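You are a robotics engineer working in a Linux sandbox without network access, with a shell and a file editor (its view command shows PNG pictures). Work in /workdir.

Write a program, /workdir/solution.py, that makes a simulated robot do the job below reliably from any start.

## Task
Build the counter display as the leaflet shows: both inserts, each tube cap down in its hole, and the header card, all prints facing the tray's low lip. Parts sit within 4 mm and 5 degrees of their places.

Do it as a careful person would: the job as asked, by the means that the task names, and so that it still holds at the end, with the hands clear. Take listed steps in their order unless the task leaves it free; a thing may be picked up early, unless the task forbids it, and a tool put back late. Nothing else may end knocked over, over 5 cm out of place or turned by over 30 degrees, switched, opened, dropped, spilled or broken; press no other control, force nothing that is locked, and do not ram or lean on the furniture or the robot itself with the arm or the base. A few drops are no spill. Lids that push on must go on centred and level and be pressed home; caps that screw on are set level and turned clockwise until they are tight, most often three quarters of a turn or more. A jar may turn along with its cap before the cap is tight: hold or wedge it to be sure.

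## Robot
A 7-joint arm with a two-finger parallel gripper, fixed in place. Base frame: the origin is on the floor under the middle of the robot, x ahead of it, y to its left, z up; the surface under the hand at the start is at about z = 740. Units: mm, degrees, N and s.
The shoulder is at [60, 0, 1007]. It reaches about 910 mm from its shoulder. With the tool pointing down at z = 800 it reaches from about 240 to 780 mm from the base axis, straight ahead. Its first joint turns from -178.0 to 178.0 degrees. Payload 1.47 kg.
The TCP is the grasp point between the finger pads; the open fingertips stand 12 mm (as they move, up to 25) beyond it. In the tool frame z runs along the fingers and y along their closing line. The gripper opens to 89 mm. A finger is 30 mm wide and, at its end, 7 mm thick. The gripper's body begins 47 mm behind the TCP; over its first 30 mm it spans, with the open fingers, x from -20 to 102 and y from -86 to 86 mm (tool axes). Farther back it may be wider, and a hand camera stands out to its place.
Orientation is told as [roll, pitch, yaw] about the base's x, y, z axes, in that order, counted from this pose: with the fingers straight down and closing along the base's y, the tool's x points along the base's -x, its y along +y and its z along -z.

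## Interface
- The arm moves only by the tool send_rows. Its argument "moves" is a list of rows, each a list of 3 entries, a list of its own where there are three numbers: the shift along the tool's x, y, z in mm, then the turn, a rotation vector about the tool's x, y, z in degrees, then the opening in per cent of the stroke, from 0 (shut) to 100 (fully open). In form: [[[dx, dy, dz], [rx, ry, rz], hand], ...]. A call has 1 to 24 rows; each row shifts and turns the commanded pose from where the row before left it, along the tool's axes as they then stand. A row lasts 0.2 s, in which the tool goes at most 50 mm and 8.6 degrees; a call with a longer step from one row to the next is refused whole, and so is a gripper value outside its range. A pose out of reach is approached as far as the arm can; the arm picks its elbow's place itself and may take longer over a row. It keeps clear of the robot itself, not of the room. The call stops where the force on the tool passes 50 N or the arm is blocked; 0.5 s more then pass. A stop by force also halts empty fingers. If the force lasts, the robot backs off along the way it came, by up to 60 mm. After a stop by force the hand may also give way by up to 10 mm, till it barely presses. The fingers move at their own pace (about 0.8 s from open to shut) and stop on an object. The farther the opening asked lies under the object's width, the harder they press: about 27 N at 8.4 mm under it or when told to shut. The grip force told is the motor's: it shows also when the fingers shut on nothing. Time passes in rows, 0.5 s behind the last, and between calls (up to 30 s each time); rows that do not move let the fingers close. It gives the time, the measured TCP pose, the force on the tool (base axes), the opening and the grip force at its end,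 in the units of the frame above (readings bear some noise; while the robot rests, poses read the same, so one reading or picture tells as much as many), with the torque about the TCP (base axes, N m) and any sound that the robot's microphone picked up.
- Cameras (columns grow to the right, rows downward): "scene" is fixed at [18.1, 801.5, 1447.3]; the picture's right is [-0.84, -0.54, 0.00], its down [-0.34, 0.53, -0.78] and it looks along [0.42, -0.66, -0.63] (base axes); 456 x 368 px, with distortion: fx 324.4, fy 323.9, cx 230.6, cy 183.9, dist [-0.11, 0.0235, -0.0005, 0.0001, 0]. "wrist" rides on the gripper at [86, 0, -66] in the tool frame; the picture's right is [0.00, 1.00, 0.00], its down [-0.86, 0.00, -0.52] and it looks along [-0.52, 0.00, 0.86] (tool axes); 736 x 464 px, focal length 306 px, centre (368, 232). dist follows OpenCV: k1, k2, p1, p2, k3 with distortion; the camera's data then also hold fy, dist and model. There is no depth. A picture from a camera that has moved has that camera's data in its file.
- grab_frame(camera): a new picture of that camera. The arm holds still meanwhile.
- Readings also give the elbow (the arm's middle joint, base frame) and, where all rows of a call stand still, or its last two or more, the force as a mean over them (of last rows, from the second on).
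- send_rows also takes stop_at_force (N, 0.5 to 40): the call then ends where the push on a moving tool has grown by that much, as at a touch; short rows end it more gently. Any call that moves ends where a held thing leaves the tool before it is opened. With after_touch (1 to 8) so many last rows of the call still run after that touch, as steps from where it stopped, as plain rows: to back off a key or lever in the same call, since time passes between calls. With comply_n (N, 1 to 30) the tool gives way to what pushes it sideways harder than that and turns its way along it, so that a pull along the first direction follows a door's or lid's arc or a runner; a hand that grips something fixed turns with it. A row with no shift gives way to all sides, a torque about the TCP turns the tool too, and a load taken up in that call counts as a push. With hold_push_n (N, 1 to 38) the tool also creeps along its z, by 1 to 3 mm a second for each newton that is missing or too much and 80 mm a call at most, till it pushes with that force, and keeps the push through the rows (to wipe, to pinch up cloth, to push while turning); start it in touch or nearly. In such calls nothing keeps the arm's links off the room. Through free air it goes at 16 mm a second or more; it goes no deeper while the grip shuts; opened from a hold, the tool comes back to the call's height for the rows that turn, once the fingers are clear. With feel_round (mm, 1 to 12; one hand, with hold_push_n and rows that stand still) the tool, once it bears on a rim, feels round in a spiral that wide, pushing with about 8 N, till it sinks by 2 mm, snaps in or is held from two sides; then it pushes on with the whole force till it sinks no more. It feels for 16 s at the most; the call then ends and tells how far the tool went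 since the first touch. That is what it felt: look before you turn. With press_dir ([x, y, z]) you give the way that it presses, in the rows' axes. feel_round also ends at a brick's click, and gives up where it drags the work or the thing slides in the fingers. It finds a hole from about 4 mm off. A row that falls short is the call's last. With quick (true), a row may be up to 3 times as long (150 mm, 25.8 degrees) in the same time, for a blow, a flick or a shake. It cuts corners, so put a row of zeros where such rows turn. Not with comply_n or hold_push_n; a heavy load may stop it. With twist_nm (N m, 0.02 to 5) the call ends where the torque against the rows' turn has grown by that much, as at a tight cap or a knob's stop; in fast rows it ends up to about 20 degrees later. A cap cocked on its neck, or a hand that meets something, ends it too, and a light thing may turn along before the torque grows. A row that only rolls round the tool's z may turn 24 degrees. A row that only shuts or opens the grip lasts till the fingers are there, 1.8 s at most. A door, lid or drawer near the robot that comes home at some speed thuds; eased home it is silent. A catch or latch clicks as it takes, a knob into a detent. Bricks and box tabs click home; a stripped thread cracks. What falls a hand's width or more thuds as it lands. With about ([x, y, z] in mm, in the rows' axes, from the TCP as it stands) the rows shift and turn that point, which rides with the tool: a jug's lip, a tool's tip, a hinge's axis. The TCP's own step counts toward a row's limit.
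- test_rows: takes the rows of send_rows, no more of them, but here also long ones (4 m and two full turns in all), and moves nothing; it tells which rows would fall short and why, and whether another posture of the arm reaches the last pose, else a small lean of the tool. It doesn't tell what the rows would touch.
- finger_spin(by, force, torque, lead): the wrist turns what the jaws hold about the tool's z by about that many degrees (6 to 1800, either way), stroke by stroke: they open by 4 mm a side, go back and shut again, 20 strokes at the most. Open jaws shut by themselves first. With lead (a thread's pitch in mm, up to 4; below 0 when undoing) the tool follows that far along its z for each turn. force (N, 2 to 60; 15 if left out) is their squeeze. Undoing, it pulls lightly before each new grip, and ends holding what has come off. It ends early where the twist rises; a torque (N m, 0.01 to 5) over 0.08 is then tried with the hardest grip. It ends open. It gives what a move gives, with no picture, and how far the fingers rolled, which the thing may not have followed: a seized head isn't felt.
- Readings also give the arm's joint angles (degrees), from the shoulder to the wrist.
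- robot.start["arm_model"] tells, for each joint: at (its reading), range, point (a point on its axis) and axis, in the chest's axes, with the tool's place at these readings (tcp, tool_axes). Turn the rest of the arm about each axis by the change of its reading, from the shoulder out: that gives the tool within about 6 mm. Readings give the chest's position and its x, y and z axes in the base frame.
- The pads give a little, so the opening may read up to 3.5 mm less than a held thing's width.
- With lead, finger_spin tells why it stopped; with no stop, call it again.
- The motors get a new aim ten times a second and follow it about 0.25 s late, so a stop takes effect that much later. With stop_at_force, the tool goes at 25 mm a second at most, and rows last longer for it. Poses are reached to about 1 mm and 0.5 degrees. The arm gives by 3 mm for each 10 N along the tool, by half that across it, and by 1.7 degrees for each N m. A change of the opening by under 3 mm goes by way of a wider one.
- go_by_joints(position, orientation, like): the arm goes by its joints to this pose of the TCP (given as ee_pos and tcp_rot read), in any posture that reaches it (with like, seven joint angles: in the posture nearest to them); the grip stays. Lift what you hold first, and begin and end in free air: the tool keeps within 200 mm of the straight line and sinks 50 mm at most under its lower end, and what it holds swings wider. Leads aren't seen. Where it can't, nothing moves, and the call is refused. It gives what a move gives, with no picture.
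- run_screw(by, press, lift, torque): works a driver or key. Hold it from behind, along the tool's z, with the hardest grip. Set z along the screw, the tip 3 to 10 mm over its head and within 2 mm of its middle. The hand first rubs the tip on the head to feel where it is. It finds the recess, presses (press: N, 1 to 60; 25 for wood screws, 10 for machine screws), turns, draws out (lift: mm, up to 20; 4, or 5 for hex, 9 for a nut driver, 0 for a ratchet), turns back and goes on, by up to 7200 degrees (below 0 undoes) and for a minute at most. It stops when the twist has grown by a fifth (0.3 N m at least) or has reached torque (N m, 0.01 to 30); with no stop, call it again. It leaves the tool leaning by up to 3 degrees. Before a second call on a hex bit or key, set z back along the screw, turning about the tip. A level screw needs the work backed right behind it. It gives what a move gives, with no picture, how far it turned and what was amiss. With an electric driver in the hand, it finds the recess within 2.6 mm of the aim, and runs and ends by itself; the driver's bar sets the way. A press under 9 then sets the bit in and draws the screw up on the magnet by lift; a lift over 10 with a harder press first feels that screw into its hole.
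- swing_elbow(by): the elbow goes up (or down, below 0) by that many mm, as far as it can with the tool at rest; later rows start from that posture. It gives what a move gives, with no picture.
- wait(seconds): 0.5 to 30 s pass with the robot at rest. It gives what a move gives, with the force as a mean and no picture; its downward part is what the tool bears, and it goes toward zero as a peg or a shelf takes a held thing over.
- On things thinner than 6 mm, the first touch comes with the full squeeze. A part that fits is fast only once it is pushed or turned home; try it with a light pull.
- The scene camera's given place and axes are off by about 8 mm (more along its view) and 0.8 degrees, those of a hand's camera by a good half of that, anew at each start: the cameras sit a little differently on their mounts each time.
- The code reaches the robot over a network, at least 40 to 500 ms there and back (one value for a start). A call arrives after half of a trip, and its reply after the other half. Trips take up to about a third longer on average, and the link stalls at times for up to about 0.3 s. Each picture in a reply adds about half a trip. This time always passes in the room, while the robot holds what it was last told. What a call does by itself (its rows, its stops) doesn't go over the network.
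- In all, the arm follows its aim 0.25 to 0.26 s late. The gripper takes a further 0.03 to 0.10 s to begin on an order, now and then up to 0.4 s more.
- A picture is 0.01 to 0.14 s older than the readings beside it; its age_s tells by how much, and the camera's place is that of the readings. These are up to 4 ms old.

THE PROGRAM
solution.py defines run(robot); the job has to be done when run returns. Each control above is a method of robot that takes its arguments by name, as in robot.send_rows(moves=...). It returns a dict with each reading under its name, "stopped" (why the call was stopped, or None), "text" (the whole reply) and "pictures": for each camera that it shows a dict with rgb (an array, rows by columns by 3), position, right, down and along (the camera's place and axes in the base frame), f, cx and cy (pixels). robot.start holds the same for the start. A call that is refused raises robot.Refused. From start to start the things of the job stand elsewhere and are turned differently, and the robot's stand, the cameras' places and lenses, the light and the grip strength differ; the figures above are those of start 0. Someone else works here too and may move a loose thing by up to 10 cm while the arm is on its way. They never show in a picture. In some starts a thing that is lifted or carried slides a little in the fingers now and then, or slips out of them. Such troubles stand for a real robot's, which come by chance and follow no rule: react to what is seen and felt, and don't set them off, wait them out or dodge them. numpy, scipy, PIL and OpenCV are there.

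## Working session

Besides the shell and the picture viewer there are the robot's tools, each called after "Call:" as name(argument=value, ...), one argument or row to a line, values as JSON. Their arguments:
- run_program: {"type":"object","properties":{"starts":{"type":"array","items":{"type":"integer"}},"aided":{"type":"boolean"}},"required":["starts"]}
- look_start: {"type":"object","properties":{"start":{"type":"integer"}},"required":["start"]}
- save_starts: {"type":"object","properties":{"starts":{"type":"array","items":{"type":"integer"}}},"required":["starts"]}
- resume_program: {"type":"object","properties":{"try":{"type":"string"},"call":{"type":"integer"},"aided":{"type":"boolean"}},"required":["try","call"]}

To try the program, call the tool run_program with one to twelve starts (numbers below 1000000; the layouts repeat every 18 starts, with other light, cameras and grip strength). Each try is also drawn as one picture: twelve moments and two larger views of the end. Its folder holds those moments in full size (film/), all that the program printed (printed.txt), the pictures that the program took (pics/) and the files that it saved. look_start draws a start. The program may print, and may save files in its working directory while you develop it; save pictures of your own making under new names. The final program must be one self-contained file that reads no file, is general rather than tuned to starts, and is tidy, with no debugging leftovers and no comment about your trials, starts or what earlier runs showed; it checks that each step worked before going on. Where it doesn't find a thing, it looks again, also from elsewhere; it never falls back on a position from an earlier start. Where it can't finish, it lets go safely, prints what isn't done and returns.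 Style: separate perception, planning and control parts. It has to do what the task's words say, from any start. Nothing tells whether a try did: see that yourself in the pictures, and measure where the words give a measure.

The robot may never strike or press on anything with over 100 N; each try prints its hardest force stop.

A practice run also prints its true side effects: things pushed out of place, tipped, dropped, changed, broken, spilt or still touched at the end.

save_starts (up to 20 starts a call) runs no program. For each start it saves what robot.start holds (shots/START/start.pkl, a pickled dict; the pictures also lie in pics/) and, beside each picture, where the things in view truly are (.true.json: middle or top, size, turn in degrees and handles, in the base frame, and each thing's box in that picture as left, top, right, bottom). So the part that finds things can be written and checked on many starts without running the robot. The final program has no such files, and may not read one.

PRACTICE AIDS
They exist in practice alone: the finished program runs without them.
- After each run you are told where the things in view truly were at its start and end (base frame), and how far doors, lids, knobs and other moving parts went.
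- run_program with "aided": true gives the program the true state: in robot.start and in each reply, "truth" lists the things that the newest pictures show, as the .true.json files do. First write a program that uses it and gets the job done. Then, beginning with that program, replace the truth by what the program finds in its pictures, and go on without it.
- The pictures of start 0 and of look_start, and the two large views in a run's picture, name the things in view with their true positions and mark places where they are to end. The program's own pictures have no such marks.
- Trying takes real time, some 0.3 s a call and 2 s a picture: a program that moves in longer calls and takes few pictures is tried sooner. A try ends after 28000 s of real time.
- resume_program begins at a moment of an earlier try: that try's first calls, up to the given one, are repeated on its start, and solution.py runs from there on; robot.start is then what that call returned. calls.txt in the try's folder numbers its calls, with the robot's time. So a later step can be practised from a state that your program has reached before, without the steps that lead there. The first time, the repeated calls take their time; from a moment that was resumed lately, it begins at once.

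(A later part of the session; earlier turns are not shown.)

```bash
cd /workdir; wc -l dev/src/*.py; cat dev/src/a_head.py dev/src/b_parts.py
```

```text
    95 dev/src/a_head.py
   246 dev/src/b_parts.py
   383 dev/src/c_see.py
    85 dev/src/d_stock.py
   575 dev/src/e_plan.py
   132 dev/src/f_control.py
   216 dev/src/g_scout.py
   368 dev/src/h_job.py
  2100 total
"""Builds the counter display: two inserts, eight tubes and the header card go into the tray.

Units are millimetres, degrees and newtons. Poses are 4 x 4 matrices in the base frame.
"""
import collections
import copy
import itertools
from dataclasses import dataclass, field, replace

import cv2
import numpy as np
from scipy.sparse.csgraph import dijkstra
from scipy.spatial.transform import Rotation


# ======================================================================================
# Geometry
# ======================================================================================

UP = np.array([0.0, 0, 1])


def frame(at=(0, 0, 0), yaw=0.0, pitch=0.0, roll=0.0):
    """The pose at a point, rolled about x, then pitched about y, then turned about z."""
    pose = np.eye(4)
    pose[:3, :3] = Rotation.from_euler("xyz", [roll, pitch, yaw], degrees=True).as_matrix()
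    pose[:3, 3] = at
    return pose


def twisted(twist):
    """The pose of a shift and a rotation vector."""
    pose = np.eye(4)
    pose[:3, :3] = Rotation.from_rotvec(twist[3:6], degrees=True).as_matrix()
    pose[:3, 3] = twist[:3]
    return pose


def twist_between(start, end):
    """The shift and the rotation vector that lead from one pose to another, in the first one's axes."""
    step = inverse(start) @ end
    return np.r_[step[:3, 3], Rotation.from_matrix(step[:3, :3]).as_rotvec(degrees=True)]


def apart(one, other):
    """The distance and the angle between two poses."""
    twist = twist_between(one, other)
    return np.linalg.norm(twist[:3]), np.linalg.norm(twist[3:])


def shifted(pose, shift):
    moved = pose.copy()
    moved[:3, 3] += shift
    return moved


def raised(pose, height):
    return shifted(pose, (0, 0, height))


def inverse(pose):
    return np.linalg.inv(pose)


def placed(poses, points):
    """Points given in the axes of one pose, or of a stack of poses, in the base frame."""
    return points @ np.swapaxes(poses[..., :3, :3], -1, -2) + poses[..., None, :3, 3]


def heading(pose):
    """The azimuth of a pose's x axis."""
    return np.degrees(np.arctan2(pose[1, 0], pose[0, 0]))


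def wrapped(angle):
    return (angle + 180) % 360 - 180


def unit(vectors):
    return vectors / np.maximum(np.linalg.norm(vectors, axis=-1, keepdims=True), 1e-9)


def lattice(xs, ys, zs):
    return np.array(list(itertools.product(xs, ys, zs)), float)


def circle(radius, centre, count=24):
    angles = np.linspace(0, 2 * np.pi, count, endpoint=False)
    return np.c_[np.cos(angles), np.sin(angles), 0 * angles] * radius + centre


def ramp(values, low, high):
    return np.clip((values - low) / (high - low), 0, 1)


# ======================================================================================
# The parts and the leaflet's plan
# ======================================================================================
# A part's origin is the middle of its underside, z is up and the print faces -y.
# The underside of a tube is its cap.

TABLE_HEIGHT = 740.0
TRAY_FLOOR, TRAY_RIM = 4.0, 38.0
WELL_FRONT, WELL_BACK, SLOT_MIDDLE = -60.4, 53.7, 58.7
INSERT_LENGTH, INSERT_WIDTH = 189.0, 55.0
INSERT_HEIGHTS = {"tall insert": 54.0, "low insert": 32.0}
INSERT_PLACES = {"tall insert": WELL_BACK - 28.4, "low insert": WELL_FRONT + 29.2}
HOLE_PITCH, HOLE_RADIUS, HOLE_DEPTH = 47.0, 13.4, 18.0
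HOLE_XS = HOLE_PITCH * np.array([-1.5, -0.5, 0.5, 1.5])
TUBE_LENGTH, CRIMP_WIDTH, CAP_RADIUS, CAP_HEIGHT = 100.0, 38.0, 12.0, 17.5
CARD_WIDTH, CARD_HEIGHT, CARD_THICKNESS, CARD_FOOT = 189.0, 200.0, 2.8, 8.0
TUBE_ROWS = {"tall insert": ("cream", "cream", "pink", "pink"), "low insert": ("pink", "green", "green", "green")}


@dataclass
class Patch:
    """Points that show a colour, or any other colour, to a camera on the side that they face."""
    colour: str
    points: np.ndarray
    shown: bool = True
    facing: tuple = None


@dataclass
class Rim:
    """Points on the border of a coloured surface, with the directions out of it and in which it faces.

    In pictures the colour ends there, or gives way to a "darker" or "paler" one.
    """
    colour: str
    points: np.ndarray
    outward: np.ndarray
    facing: np.ndarray
    beyond: str = "darker"


@dataclass
class Rest:
    """A way in which a part rests: its pose in the axes of a spot, and the patches that it shows.

    The spot may be at several heights over the table and be turned in several ways. The first patch lies
    at the spot and looks the same at any turn; the second is the one that tells most about the turn.
    """
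    pose: np.ndarray
    patches: list
    yaws: range
    pitches: range = range(1)
    rolls: range = range(1)
    heights: range = range(1)


@dataclass
class Shape:
    """What a part looks like and which room it takes.

    pieces:  the corners of the convex pieces that make up the part; colour fills its outline
    boxes:   (pose, half size) of boxes that cover it
    rests:   the ways in which it rests, the usual one first
    grain:   the step in which it is sought
    sure:    the share of its edges that a close view must show for it to be there
    """
    pieces: list
    colour: str
    boxes: list
    rests: dict
    rims: list = field(default_factory=list)
    grain: float = 8.0
    sure: float = 0.55

    def __post_init__(self):
        self.corners = np.vstack(self.pieces)
        self.middle = (self.corners.min(0) + self.corners.max(0)) / 2


def box(xs, ys, zs, pose=np.eye(4)):
    low, high = np.array([xs, ys, zs], float).T
    return pose @ frame((low + high) / 2), (high - low) / 2


def both(half):
    return (-half, half)


def tray_shape():
    side = [(-63.5, 0), (63.5, 0), (63.5, TRAY_RIM), (24, TRAY_RIM), (-63.5, 20)]
    around = np.r_[lattice(both(110), (-45, 0, 45), [25]), lattice((-75, -25, 25, 75), both(75), [25])]
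    patches = [Patch("brown", lattice([0], [0], (5, 15))),
               Patch("brown", lattice((-92, -45, 45, 92), (-56, 0, 56), [15])),
               Patch("brown", around, shown=False)]
    boxes = [box(both(99), both(63.5), (0, 20)), box(both(99), (WELL_BACK, 63.5), (0, TRAY_RIM)),
             box((-99, -96), (-30, 63.5), (0, TRAY_RIM)), box((96, 99), (-30, 63.5), (0, TRAY_RIM))]
    corners = np.array([(x, y, z) for x in both(99) for y, z in side], float)
    return Shape([corners], "brown", boxes, {"upright": Rest(np.eye(4), patches, range(-90, 90, 6))}, sure=0.5)


def insert_shape(height):
    xs, ys = both(INSERT_LENGTH / 2), both(INSERT_WIDTH / 2)
    spokes = circle(1, (0, 0, 0), 32)
    rims = [Rim("tan", HOLE_RADIUS * spokes + (x, 0, height), -spokes, UP) for x in HOLE_XS]
    for sign in both(1):
        rims += [Rim("tan", lattice(np.linspace(-92, 92, 47), [sign * ys[1]], [height]), (0, sign, 0), UP),
                 Rim("tan", lattice([sign * xs[1]], np.linspace(-25, 25, 13), [height]), (sign, 0, 0), UP)]
    around = np.r_[lattice(both(103), (-15, 15), [height]), lattice((-70, 0, 70), both(36), [height])]
    patches = [Patch("tan", lattice([0], [0], [height])),
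               Patch("tan", np.r_[lattice((-88, -47, 0, 47, 88), (-21, 21), [height]), lattice(both(47), [0], [height])]),
               Patch("bright tan", lattice(HOLE_XS, both(5), [height]), shown=False),
               Patch("bright tan", around, shown=False)]
    rests = {"upright": Rest(np.eye(4), patches, range(-90, 90, 5)),
             "askew": Rest(frame((0, 0, -height)), patches, range(-90, 90, 9), range(-12, 13, 12), range(-30, 31, 15),
                           range(int(height), int(height) + 50, 9))}
    return Shape([lattice(xs, ys, (0, height))], "tan", [box(xs, ys, (0, height))], rests, rims, grain=6.0)


def tube_section(height):
    """Half the width and half the thickness of a tube at a height."""
    return np.array([np.interp(height, (CAP_HEIGHT, 93), (CAP_RADIUS, half)) for half in (CRIMP_WIDTH / 2, 0.8)])


def tube_face(xs, zs):
    """Points on a tube's printed face."""
    return np.array([(x, -0.85 * tube_section(z)[1], z) for x in xs for z in zs])


def tube_shape(colour):
    sections = [circle(1, (0, 0, z), 32) * (*tube_section(z), 1) for z in (0, CAP_HEIGHT, 36, 55, 74, 93, TUBE_LENGTH)]
    body = np.r_[tube_face(both(6), (30, 45)), tube_face(both(9), (60, 75))]
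    beside = np.r_[lattice(both(20), [0], (10, 40)), lattice(both(25), [0], (70, 95)), lattice(both(8), [0], [109])]
    lying = [Patch(colour + " print", tube_face((-8, 0, 8), (42, 50, 58))), Patch(colour + " print", body),
             Patch(colour, np.r_[tube_face((-12, 0, 12), [90]), tube_face(both(5), [24])]),
             Patch("white", tube_face((-5, 0, 5), (5, 11))), Patch("table", beside),
             Patch(colour, tube_face([0], (-8, 7)), shown=False)]
    standing = [Patch(colour + " print", lattice([0], [0], (30, 55, 80))), Patch(colour + " print", body * (1, 0, 1)),
                Patch(colour, lattice((-12, 0, 12), [0], [88])),
                Patch(colour, np.r_[lattice([0], both(20), (25, 55)), lattice(both(10), both(12), [95])], shown=False)]
    print_up = frame((0, 0, 8), roll=-98) @ frame((0, 0, -TUBE_LENGTH / 2))
    askew = [Patch(colour, lattice([0], [0], (88, 92))), Patch("white", lattice([0], [0], (4, 12))),
             Patch(colour + " print", lattice([0], [0], (45, 60, 75))), Patch(colour, lattice([0], [0], (22, 30))),
             Patch(colour, lattice(both(14), [0], (88, 96))),
             Patch(colour, np.r_[lattice(both(26), [0], [92]), lattice(both(12), [0], [108])], shown=False)]
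    rests = {"lying": Rest(print_up, lying, range(-180, 180, 10)),
             "upright": Rest(np.eye(4), standing, range(-90, 90, 10)),
             "askew": Rest(frame(pitch=90) @ frame((0, 0, -90)), askew, range(-180, 180, 12), range(-84, 61, 12),
                           range(0, 180, 45), range(3, 140, 6))}
    boxes = [box(both(15.5), both(12.5), (0, 55)), box(both(CRIMP_WIDTH / 2), both(7.5), (55, TUBE_LENGTH))]
    spokes = circle(1, (0, 0, 0), 32)
    rims = [Rim("coloured", sections[1], -UP, spokes, "paler"), Rim("cap", sections[0], -UP, spokes)]
    return Shape([np.r_[pair] for pair in zip(sections, sections[1:])], "part", boxes, rests, rims, grain=5.0, sure=0.5)


def card_shape():
    xs, ys, front = both(CARD_WIDTH / 2), both(CARD_THICKNESS / 2), (0, -1, 0)
    patches = [Patch("card", lattice([0], [0], (55, 90)), facing=front),
               Patch("card", lattice((-84, -40, 40, 84), [0], (55, 90)), facing=front),
               Patch("card", lattice(both(80), [0], (10, 25)), facing=front),
               Patch("card", lattice(both(106), [0], (20, 60, 100)), shown=False, facing=front),
               Patch("pale", lattice(np.linspace(-80, 80, 7), [-3], (160, 188)), facing=front),
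               Patch("white", lattice((-48, -16, 16, 48), [-16], [12]))]
    rims = [Rim("lit board", lattice(np.linspace(-90, 90, 16), [y], [CARD_HEIGHT]), (0, np.sign(y), 0), UP) for y in ys]
    for x in xs:
        end, across = (np.sign(x), 0, 0), np.linspace(-0.6, 0.6, 4)
        rims += [*[Rim("board", lattice([x], [y], np.arange(10, CARD_HEIGHT, 8)), (0, np.sign(y), 0), end) for y in ys],
                 Rim("board", lattice([x], across, [0]), -UP, end),
                 Rim("board", lattice([x], across, [CARD_HEIGHT]), UP, end, "paler")]
    return Shape([lattice(xs, ys, (0, CARD_HEIGHT))], "print", [box(xs, ys, (0, CARD_HEIGHT))],
                 {"upright": Rest(frame((0, 0, CARD_FOOT), roll=2), patches, range(-180, 180, 5))}, rims, sure=0.3)


def block_shape():
    xs, ys = both(60), both(35)
    return Shape([lattice(xs, ys, (0, 34))], "white", [box(xs, ys, (0, 34))], {})


def obstacle_shape():
    return Shape([lattice(both(40), both(40), (0, 60))], "part", [box(both(40), both(40), (0, 60))], {})


def leaflet_shape():
    slant = frame(roll=-27)
    sheet = lambda xs, zs: placed(slant, lattice(xs, [0], zs))
    patches = [Patch("table", lattice([0], [-14], [0])),
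               Patch("paper", sheet(np.linspace(-195, 195, 9), [9])),
               Patch("paper", sheet(both(198), (40, 80, 120))),
               Patch("coloured", sheet((35, 50, 65, 130, 150, 170), (42, 58))),
               Patch("table", lattice(np.linspace(-195, 195, 7), [-14], [0])),
               *[Patch("table", sheet([x], (3, 12, 21, 30))) for x in both(226)]]
    return Shape([sheet(both(210), (0, 297))], "paper", [box(both(210), (0, 60), (0, 297), slant)],
                 {"upright": Rest(np.eye(4), patches, range(-135, -45, 3))}, grain=10.0)


def tin_shape():
    patches = [Patch("blue", lattice([0], [0], (15, 35))), Patch("blue", circle(22, (0, 0, 20), 8)),
               Patch("blue", circle(55, (0, 0, 5), 8), shown=False)]
    corners = np.r_[circle(35, (0, 0, 0)), circle(35, (0, 0, 110))]
    return Shape([corners], "part", [box(both(40), both(40), (0, 120))], {"upright": Rest(np.eye(4), patches, range(1))})


SHAPES = {"tray": tray_shape(), "card": card_shape(), "block": block_shape(), "leaflet": leaflet_shape(),
          "tin": tin_shape(), "obstacle": obstacle_shape(),
          **{name: insert_shape(height) for name, height in INSERT_HEIGHTS.items()},
          **{colour + " tube": tube_shape(colour) for colour in ("cream", "pink", "green")}}


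@dataclass(eq=False)
class Thing:
    """A part in the room. rest is how it rests, or "held", or "built" once in the display.

    riders are things that move with it, with their poses in its axes.
    """
    kind: str
    pose: np.ndarray
    rest: str = "upright"
    riders: tuple = ()

    @property
    def shape(self):
        return SHAPES[self.kind]

    @property
    def middle(self):
        return placed(self.pose, self.shape.middle[None])[0]

    @property
    def is_tube(self):
        return self.kind.endswith("tube")

    def at(self, pose, rest=None):
        return replace(self, pose=pose, rest=rest or self.rest)


def block_of(card):
    """The slotted block in which a card stands."""
    level = frame((*card.pose[:2, 3], card.pose[2, 3] - CARD_FOOT), heading(card.pose))
    return Thing("block", level)


def solids(things):
    """The boxes that cover some things: poses that map into each box's axes, and half sizes."""
    boxes = [(inverse(thing.pose @ pose), half) for thing in things for pose, half in thing.shape.boxes]
    return np.reshape([pose for pose, _ in boxes], (-1, 4, 4)), np.reshape([half for _, half in boxes], (-1, 3))
```

```bash
cd /workdir; cat dev/src/c_see.py
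```

```text
# ======================================================================================
# Perception
# ======================================================================================

# How far a fit may move a thing: shifts along, then turns about, its level axes or those of the fingers.
ON_TABLE = np.array([30, 30, 0, 0, 0, 15.0])
LEANING = np.array([30, 30, 0, 3, 0, 15.0])
ASKEW = np.array([30, 30, 15, 20, 20, 20.0])
PROPPED = np.array([3, 3, 0.5, 3, 3, 3.0])
BETWEEN_PADS = np.array([10, 1, 10, 1, 10, 0.5])
DANGLING = np.array([5, 0.2, 0.15, 2, 1.2, 0])
HANGING = np.array([5, 0.15, 0.5, 2, 3, 0.1])
NESTED = np.array([1, 1, 0, 0, 0, 0.5])
IN_SLOT = np.array([1.5, 1, 0, 2, 0, 0.5])
MOUNT_SPREAD = np.array([6, 6, 12, 0.8, 0.8, 0.8])
SPOTS_ASKEW = 1500


def colour_maps(rgb, grey):
    """For each named colour, how well each pixel shows it (0 to 1), judged against the table's grey."""
    red, green, blue = np.moveaxis(np.log((rgb + 6) / (grey + 6)), -1, 0)
    hue = np.degrees(np.arctan2(blue - green, red - green))
    strength, light = np.hypot(blue - green, red - green), green

    def tint(low, high, least):
        return ramp(hue, low - 4, low + 4) * ramp(hue, high + 4, high - 4) * ramp(strength, 0.7 * least, 1.3 * least)

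    plain = ramp(strength, 0.14, 0.08)
    maps = {"plain": plain * ramp(light, -1.2, -0.9), "coloured": 1 - plain,
            "white": plain * ramp(light, 0.15, 0.3), "cap": ramp(strength, 0.34, 0.24) * ramp(light, -0.9, -0.6),
            "table": plain * ramp(light, 0.38, 0.24) * ramp(light, -1.2, -0.9),
            "paper": ramp(strength, 0.2, 0.14) * ramp(light, 0.1, 0.24),
            "pale": ramp(strength, 0.3, 0.22) * ramp(light, 0.05, 0.25),
            "brown": tint(-56, -15, 0.17) * ramp(light, -0.1, -0.3),
            "card": tint(-62, -20, 0.09) * ramp(light, 0.2, 0.0),
            "tan": tint(-74, -46, 0.24),
            "pink": tint(-22, 30, 0.13), "green": tint(-170, -98, 0.13), "blue": tint(105, 165, 0.3),
            "cream": tint(-92, -44, 0.09),
            "board": tint(-95, -35, 0.1) * ramp(strength, 0.36, 0.28) * ramp(light, -0.7, -0.5),
            "black": ramp(light, -0.8, -1.0) * ramp(strength, 0.3, 0.2)}
    maps.update({"cream print": np.maximum(maps["cream"], maps["brown"]), "pink print": maps["pink"],
                 "green print": maps["green"], "cream": maps["cream"] * ramp(strength, 0.44, 0.35)})
    maps["bright tan"] = maps["tan"] * ramp(light, -0.2, 0.0)
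    maps["lit board"] = np.maximum(maps["board"], maps["pale"])
    maps["part"] = np.maximum(maps["coloured"], maps["white"])
    maps["print"] = np.maximum(maps["card"], maps["pale"])
    return {name: (255 * values).astype(np.uint8) for name, values in maps.items()}


class View:
    """One picture of the wrist camera, taken at a pose of the tool."""

    def __init__(self, picture, tool, eye):
        self.eye, self.given = eye, tool @ eye.given
        self.focal, self.centre = picture["f"], np.array([picture["cx"], picture["cy"]]) - 0.5
        self.rgb = cv2.GaussianBlur(np.asarray(picture["rgb"], np.float32), (0, 0), 0.6)
        self.maps = colour_maps(cv2.GaussianBlur(self.rgb, (0, 0), 0.7), self._table_grey())
        self.open = ~self._hand()

    @property
    def pose(self):
        return self.given @ self.eye.mount

    def project(self, points, pose=None):
        """The pixels of some points; those that are not in front of the lens fall far outside."""
        pose = self.pose if pose is None else pose
        seen = (points - pose[:3, 3]) @ pose[:3, :3]
        ahead = seen[..., 2:] > 15
        return np.where(ahead, seen[..., :2] / np.where(ahead, seen[..., 2:], 1) * self.focal + self.centre, -1e4)

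    def lookup(self, image, pixels):
        """The values of an image at the nearest pixels, zero outside it."""
        height, width = image.shape[:2]
        column, row = np.moveaxis(np.rint(pixels).astype(int), -1, 0)
        inside = (column > 1) & (column < width - 2) & (row > 1) & (row < height - 2)
        return image[row * inside, column * inside] * inside

    def colours(self, pixels):
        return cv2.remap(self.rgb, pixels.astype(np.float32), None, cv2.INTER_LINEAR, borderMode=cv2.BORDER_REPLICATE)

    def hides(self, things, points):
        """Which points lie behind or in any of the things, or close to the outline of a held one."""
        into, half = solids(things)
        half = half + np.reshape([1.5 * (thing.rest == "held") for thing in things for _ in thing.shape.boxes], (-1, 1))
        start, end = placed(into, self.pose[None, :3, 3]), placed(into, points)
        along = end - start + 1e-9
        low, high = (-half[:, None] - start) / along, (half[:, None] - start) / along
        enters, leaves = np.minimum(low, high).max(-1), np.maximum(low, high).min(-1)
        return ((enters < leaves) & (enters < 0.995) & (leaves > 0)).any(0)

    def cover(self, thing):
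        """Takes a thing's outline out of the part of the picture that is looked at."""
        corners = thing.shape.corners
        spokes = np.linspace(corners, corners.mean(0), 12).reshape(-1, 3)
        pixels = self.project(placed(thing.pose, spokes))
        pixels = pixels[pixels[:, 0] > -1e4]
        if len(pixels) > 2:
            mask = np.zeros(self.open.shape, np.uint8)
            cv2.fillConvexPoly(mask, cv2.convexHull(pixels.astype(np.int32)), 1)
            self.open = self.open & (cv2.dilate(mask, np.ones((5, 5), np.uint8)) == 0)

    def _table_grey(self):
        """The table's colour in this picture: the commonest one near the last known."""
        pixels = self.project(lattice(range(400, 780, 6), range(-330, 560, 6), [self.eye.table]))
        pixels = pixels[self.lookup(np.ones(self.rgb.shape[:2], bool), pixels)]
        if len(pixels) > 150:
            seen = np.log(self.colours(pixels[:, None])[:, 0] + 6)
            seen = seen[seen[:, 1] > np.log(55)]
            grey = np.median(seen, 0) if self.eye.grey is None else np.log(self.eye.grey + 6)
            for spread in (0.14, 0.08, 0.06):
                off = seen - grey
                alike = seen[(np.ptp(off, axis=1) < spread) & (np.abs(off[:, 1]) < 0.3)]
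                if len(alike) > 60:
                    grey = np.median(alike, 0)
            if self.eye.grey is None:
                self.eye.grey = np.exp(grey) - 6
            return (np.exp(grey) - 6).astype(np.float32)
        return np.float32([120, 120, 120] if self.eye.grey is None else self.eye.grey)

    def _hand(self):
        black = (self.maps["black"] > 128).astype(np.uint8)
        black[:int(self.centre[1]) + 25] = 0
        black = cv2.morphologyEx(black, cv2.MORPH_OPEN, np.ones((7, 7), np.uint8))
        black = cv2.morphologyEx(black, cv2.MORPH_CLOSE, np.ones((9, 9), np.uint8))
        return cv2.dilate(black, np.ones((9, 9), np.uint8)) > 0


@dataclass
class Edges:
    """Points of a thing, in its own axes, with the edges found for them in one view."""
    view: View
    points: np.ndarray
    normals: np.ndarray
    pixels: np.ndarray
    sought: int

    def misfit(self, pose, camera=None):
        return ((self.view.project(placed(pose, self.points), camera) - self.pixels) * self.normals).sum(1)


def silhouette(view, thing):
    """Points along a thing's outline in a view, with the outward normals there."""
    points, normals, hulls = [], [], []
    for corners in thing.shape.pieces:
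        pixels = view.project(placed(thing.pose, corners))
        if pixels.min() <= -1e4:
            return np.zeros((0, 3)), np.zeros((0, 2))
        first = cv2.convexHull(pixels.astype(np.float32), returnPoints=False)[:, 0]
        second = np.roll(first, -1)
        sides = pixels[second] - pixels[first]
        outward = unit(sides[:, ::-1] * (1, -1))
        outward *= np.sign((outward * (pixels[first] - pixels[first].mean(0))).sum(1, keepdims=True))
        ends = np.r_[0, np.cumsum(np.minimum(np.linalg.norm(sides, axis=1), 300))]
        side, share = np.divmod(np.interp(np.arange(1, ends[-1], 3), ends, np.arange(len(ends))), 1)
        side = side.astype(int)
        points.append(corners[first[side]] + share[:, None] * (corners[second[side]] - corners[first[side]]))
        normals.append(outward[side])
        hulls.append((outward, (outward * pixels[first]).sum(1)))
    points, normals = np.vstack(points), np.vstack(normals)
    pixels = view.project(placed(thing.pose, points))
    outer = np.all([(pixels @ outward.T - levels).max(1) > -0.15 for outward, levels in hulls], axis=0)
    return points[outer], normals[outer]


def rim_line(view, thing, rim):
    """The points of a rim that face the camera, with the normals that lead away from its colour."""
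    pixels, ahead, outside = (view.project(placed(thing.pose, rim.points + step))
                              for step in (0, np.cross(rim.outward, rim.facing), rim.outward))
    normals = unit((ahead - pixels)[:, ::-1] * (1, -1))
    normals *= np.sign(((outside - pixels) * normals).sum(1, keepdims=True))
    seen = ((placed(inverse(thing.pose), view.pose[None, :3, 3]) - rim.points) * rim.facing).sum(1) > 0
    return rim.points[seen], normals[seen]


def find_edges(view, thing, line, colour, reach, blockers, beyond=None):
    """Seeks, along each normal of a line, the strongest step from a colour to another, or to a darker or paler one."""
    points, normals = line
    world = placed(thing.pose, points)
    pixels = view.project(world)
    free = view.lookup(view.open, pixels) & ~view.hides(blockers, world)
    points, normals, pixels = points[free], normals[free], pixels[free]
    if not len(points):
        return Edges(view, points, normals, pixels, 0)
    offsets = np.arange(-reach, reach + 0.01, 0.25)
    along = lambda extra: pixels[:, None] + normals[:, None] * (offsets[None, :, None] + extra)
    step = np.linalg.norm(view.colours(along(0.9)) - view.colours(along(-0.9)), axis=-1)
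    inner, outer = (view.lookup(view.maps[colour], along(extra)).astype(int) for extra in (-2.2, 2.2))
    ends = outer < inner - 80
    if beyond == "darker":
        ends |= view.colours(along(2.2)).sum(-1) < 0.82 * view.colours(along(-2.2)).sum(-1)
    elif beyond == "paler":
        ends |= view.colours(along(2.2)).min(-1) > 1.18 * view.colours(along(-2.2)).min(-1)
    peak = (step >= np.roll(step, 1, 1)) & (step >= np.roll(step, -1, 1)) & (np.abs(offsets) < reach)
    merit = step * (peak & ends & (inner > 110) & view.lookup(view.open, along(2.2))) * (1 - 0.3 * np.abs(offsets) / reach)
    best, rows = merit.argmax(1).clip(1, len(offsets) - 2), np.arange(len(points))
    before, here, after = (step[rows, best + k] for k in (-1, 0, 1))
    offset = offsets[best] + 0.125 * (after - before) / np.maximum(2 * here - before - after, 1e-3)
    found = merit[rows, best] > 9
    return Edges(view, points[found], normals[found], (pixels + normals * offset[:, None])[found], len(points))


def edges_of(view, thing, reach, blockers):
    """The edges of a thing in a view. Those that lie in shadow or against a like colour are left out."""
    shape, facing = thing.shape, -unit(view.pose[:3, 3] - thing.middle) @ thing.pose[:3, 1]
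    (points, normals), rims = silhouette(view, thing), shape.rims
    wanted = np.full(len(points), thing.rest in shape.rests)
    if thing.kind == "card":
        wanted[:] = facing > 0.2
        rims = rims if abs(facing) < 0.06 else []
        blockers = [*blockers, block_of(thing)] if thing.rest == "upright" else blockers
    elif thing.is_tube:
        dangling = thing.rest == "held" and abs(facing) < 0.2
        wanted = (thing.rest in ("lying", "askew")) | ((points[:, 2] > CAP_HEIGHT) & (not dangling))
        rims = rims if dangling else rims[:1]
    lines = [((points[wanted], normals[wanted]), shape.colour, "darker" if thing.is_tube else None)]
    lines += [(rim_line(view, thing, rim), rim.colour, rim.beyond) for rim in rims]
    return [find_edges(view, thing, line, colour, reach, blockers, beyond) for line, colour, beyond in lines if len(line[0])]


def joint_edges(view, thing, reach, blockers):
    """The edges of a thing and of the inserts that ride in it, all as points of the thing."""
    group = [thing, *[rider.at(thing.pose @ rider.pose) for rider in thing.riders]]
    return [replace(found, points=placed(inverse(thing.pose) @ part.pose, found.points))
            for part in group if part is thing or part.kind in INSERT_HEIGHTS
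            for found in edges_of(view, part, reach, [*blockers, *[other for other in group if other is not part]])]


def adjusted(misfit, values, spread, scale):
    """The values, expected within a spread around zero, that make the misfits small; outliers count for little."""
    errors = misfit(values)
    slopes = np.stack([(misfit(values + 0.01 * step) - errors) / 0.01 for step in np.eye(len(values))], axis=1)
    change = np.zeros(len(values))
    for _ in range(8):
        weighted = slopes.T / (1 + ((errors + slopes @ change) / scale) ** 2)
        change = -np.linalg.solve(weighted @ slopes + np.diag(spread ** -2.0), weighted @ errors + values / spread ** 2)
    return values + change


@dataclass
class Fit:
    """A thing at a fitted pose, with how many of its edges were found there, and their share of those in view."""
    thing: Thing
    count: int
    share: float


def nudged(thing, twist, pivot=None):
    """A thing's pose after a twist in the axes of a pivot, by default the level ones at its origin."""
    pivot = frame(thing.pose[:3, 3], heading(thing.pose)) if pivot is None else pivot
    return pivot @ twisted(twist) @ inverse(pivot) @ thing.pose


class Eye:
    """Finds things in views. Learns how the camera really sits on the hand and how high the table is."""

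    def __init__(self, picture, tool):
        camera = frame(picture["position"])
        camera[:3, :3] = Rotation.from_matrix(np.transpose([picture["right"], picture["down"], picture["along"]])).as_matrix()
        self.given, self.mount = inverse(tool) @ camera, np.eye(4)
        self.table = TABLE_HEIGHT
        self.grey = None

    @staticmethod
    def likeness(views, patches, poses):
        """For each pose, how well the views show the patches (0 to 1); unseen patches count for little."""
        total = np.zeros(len(poses))
        for patch in patches:
            world = placed(poses, patch.points)
            shown, seen = np.zeros(world.shape[:2]), np.zeros(world.shape[:2])
            for view in views:
                pixels = view.project(world)
                weight = view.lookup(view.open, pixels).astype(float)
                if patch.facing is not None:
                    sight = unit(view.pose[:3, 3] - world)
                    weight *= ramp((sight * (poses[:, :3, :3] @ patch.facing)[:, None]).sum(-1), 0.08, 0.3)
                shown += weight * view.lookup(view.maps[patch.colour], pixels) / 255
                seen += weight
            share = (shown if patch.shown else seen - shown) / np.maximum(seen, 1e-6)
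            trust = np.minimum(seen, 1)
            total += np.log(0.02 + 0.98 * ((share * trust).sum(1) + 0.1) / (trust.sum(1) + 0.3))
        return np.exp(total / len(patches))

    def shows(self, views, thing):
        """How well the views show a thing at its pose; a tube may lie on either face."""
        poses = [thing.pose, thing.pose @ frame(yaw=180)] if thing.is_tube else [thing.pose]
        return self.likeness(views, thing.shape.rests[thing.rest].patches, np.array(poses)).max()

    def misses(self, view, thing, others):
        """Whether a view shows the whole place of a thing that rests on the table, and the thing is not there."""
        if thing.rest not in ("lying", "upright"):
            return False
        points = placed(thing.pose, thing.shape.rests[thing.rest].patches[1].points)
        sight = view.pose[:3, 3] - thing.middle
        if np.linalg.norm(sight) > 520 or unit(sight) @ (-thing.pose[:3, 1] if thing.kind == "card" else (0, 0, 1)) < 0.45:
            return False
        clear = view.lookup(view.open, view.project(points)) & ~view.hides(others, points)
        return clear.all() and self.shows([view], thing) < 0.35

    def search(self, views, kind, rest, area, count=1):
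        """The likeliest poses of a kind of thing in an area (x range, y range), as (likeness, thing)."""
        shape = SHAPES[kind]
        way = shape.rests[rest]

        def posed(places):
            poses = np.tile(np.eye(4), (len(places), 1, 1))
            poses[:, :3, :3] = Rotation.from_euler("xyz", places[:, 3:], degrees=True).as_matrix()
            poses[:, :3, 3] = places[:, :3] + self.table * UP
            return poses @ way.pose

        def rated(places, patches):
            parts = np.array_split(places, len(places) // 20000 + 1) if len(places) else []
            return np.concatenate([[]] + [self.likeness(views, patches, posed(part)) for part in parts])

        spots = lattice(np.arange(*area[0], shape.grain), np.arange(*area[1], shape.grain), way.heights)
        scores = rated(np.c_[spots, 0 * spots], way.patches[:1])
        best = np.argsort(-scores)[:SPOTS_ASKEW if rest == "askew" else None]
        spots = spots[best[scores[best] > 0.4]]
        turns = lattice(way.rolls, way.pitches, way.yaws)
        places = np.c_[np.repeat(spots, len(turns), 0), np.tile(turns, (len(spots), 1))]
        places = places[rated(places, way.patches[1:2]) > 0.5]
        scores, found = rated(places, way.patches), []
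        steps = [shape.grain] * 2 + [span.step * (len(span) > 1) for span in (way.heights, way.rolls, way.pitches, way.yaws)]
        around = np.random.default_rng(0).uniform(-0.7, 0.7, (400, 6)) * steps
        while len(found) < count and scores.max(initial=0) > 0.3:
            near = places[scores.argmax()] + around
            fine = rated(near, way.patches)
            thing = Thing(kind, posed(near[fine >= fine.max() - 0.01].mean(0, keepdims=True))[0], rest)
            found.append((fine.max(), thing))
            middles = placed(inverse(thing.pose) @ posed(places), shape.middle[None])[:, 0]
            scores[(np.abs(middles - shape.middle) < np.ptp(shape.corners, axis=0) / 2 + 12).all(1)] = 0
        return sorted(found, key=lambda entry: -entry[0])

    def fit(self, views, thing, freedom=ON_TABLE, blockers=(), reaches=(7, 4, 2, 2), pivot=None):
        """Moves a thing till its edges lie on those in the views."""
        axes = np.eye(6)[freedom > 0]
        values, moved = np.zeros(len(axes)), thing
        for reach in reaches:
            edges = [found for view in views for found in joint_edges(view, moved, reach, blockers)]

            def misfit(trial):
                pose = nudged(thing, trial @ axes, pivot)
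                return np.concatenate([[]] + [found.misfit(pose) for found in edges])

            values = adjusted(misfit, values, axes @ freedom, max(0.5, reach / 4))
            moved = thing.at(nudged(thing, values @ axes, pivot))
        count = sum((np.abs(found.misfit(moved.pose)) < 1).sum() for found in edges)
        return Fit(moved, count, count / max(20, sum(found.sought for found in edges)))

    def best_fit(self, view, thing, freedom, starts, blockers=(), pivot=None):
        """Of the fits that begin at some twists away from a thing's pose, the one that explains most edges."""
        fits = [self.fit([view], thing.at(nudged(thing, np.array(start, float), pivot)), freedom, blockers,
                         (12, 7, 4, 2, 2), pivot) for start in starts]
        return max(fits, key=lambda fit: (fit.share > thing.shape.sure, fit.count))

    def steady_fit(self, view, thing, freedom, starts, blockers):
        """The fit of a thing that has most likely stayed where it was; a far one has to explain clearly more edges."""
        near = self.fit([view], thing, freedom, blockers, (4, 2, 2))
        far = self.best_fit(view, thing, freedom, starts, blockers)
        return far if far.count > 1.2 * near.count else near

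    def calibrate(self, views, things, blockers=(), reaches=(6, 4, 2, 2)):
        """Fits the camera's mount and the places of some things on the table to the views, all at once."""
        spread = np.r_[MOUNT_SPREAD, np.tile(ON_TABLE[[0, 1, 5]], len(things))]

        def posed(trial):
            return [nudged(thing, np.r_[x, y, 0, 0, 0, yaw]) for thing, (x, y, yaw) in zip(things, trial[6:].reshape(-1, 3))]

        for reach in reaches:
            pairs = [(thing, found) for thing in things for view in views
                     for found in edges_of(view, thing, reach, [other for other in blockers if other is not thing])]

            def misfit(trial):
                cameras = {view: view.given @ twisted(trial) for view in views}
                poses = dict(zip(things, posed(trial)))
                return np.concatenate([[]] + [found.misfit(poses[thing], cameras[found.view]) for thing, found in pairs])

            start = np.r_[twist_between(np.eye(4), self.mount), np.zeros(3 * len(things))]
            values = adjusted(misfit, start, spread, max(0.5, reach / 4))
            for thing, pose in zip(things, posed(values)):
                thing.pose = pose
            self.mount = twisted(values)
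```

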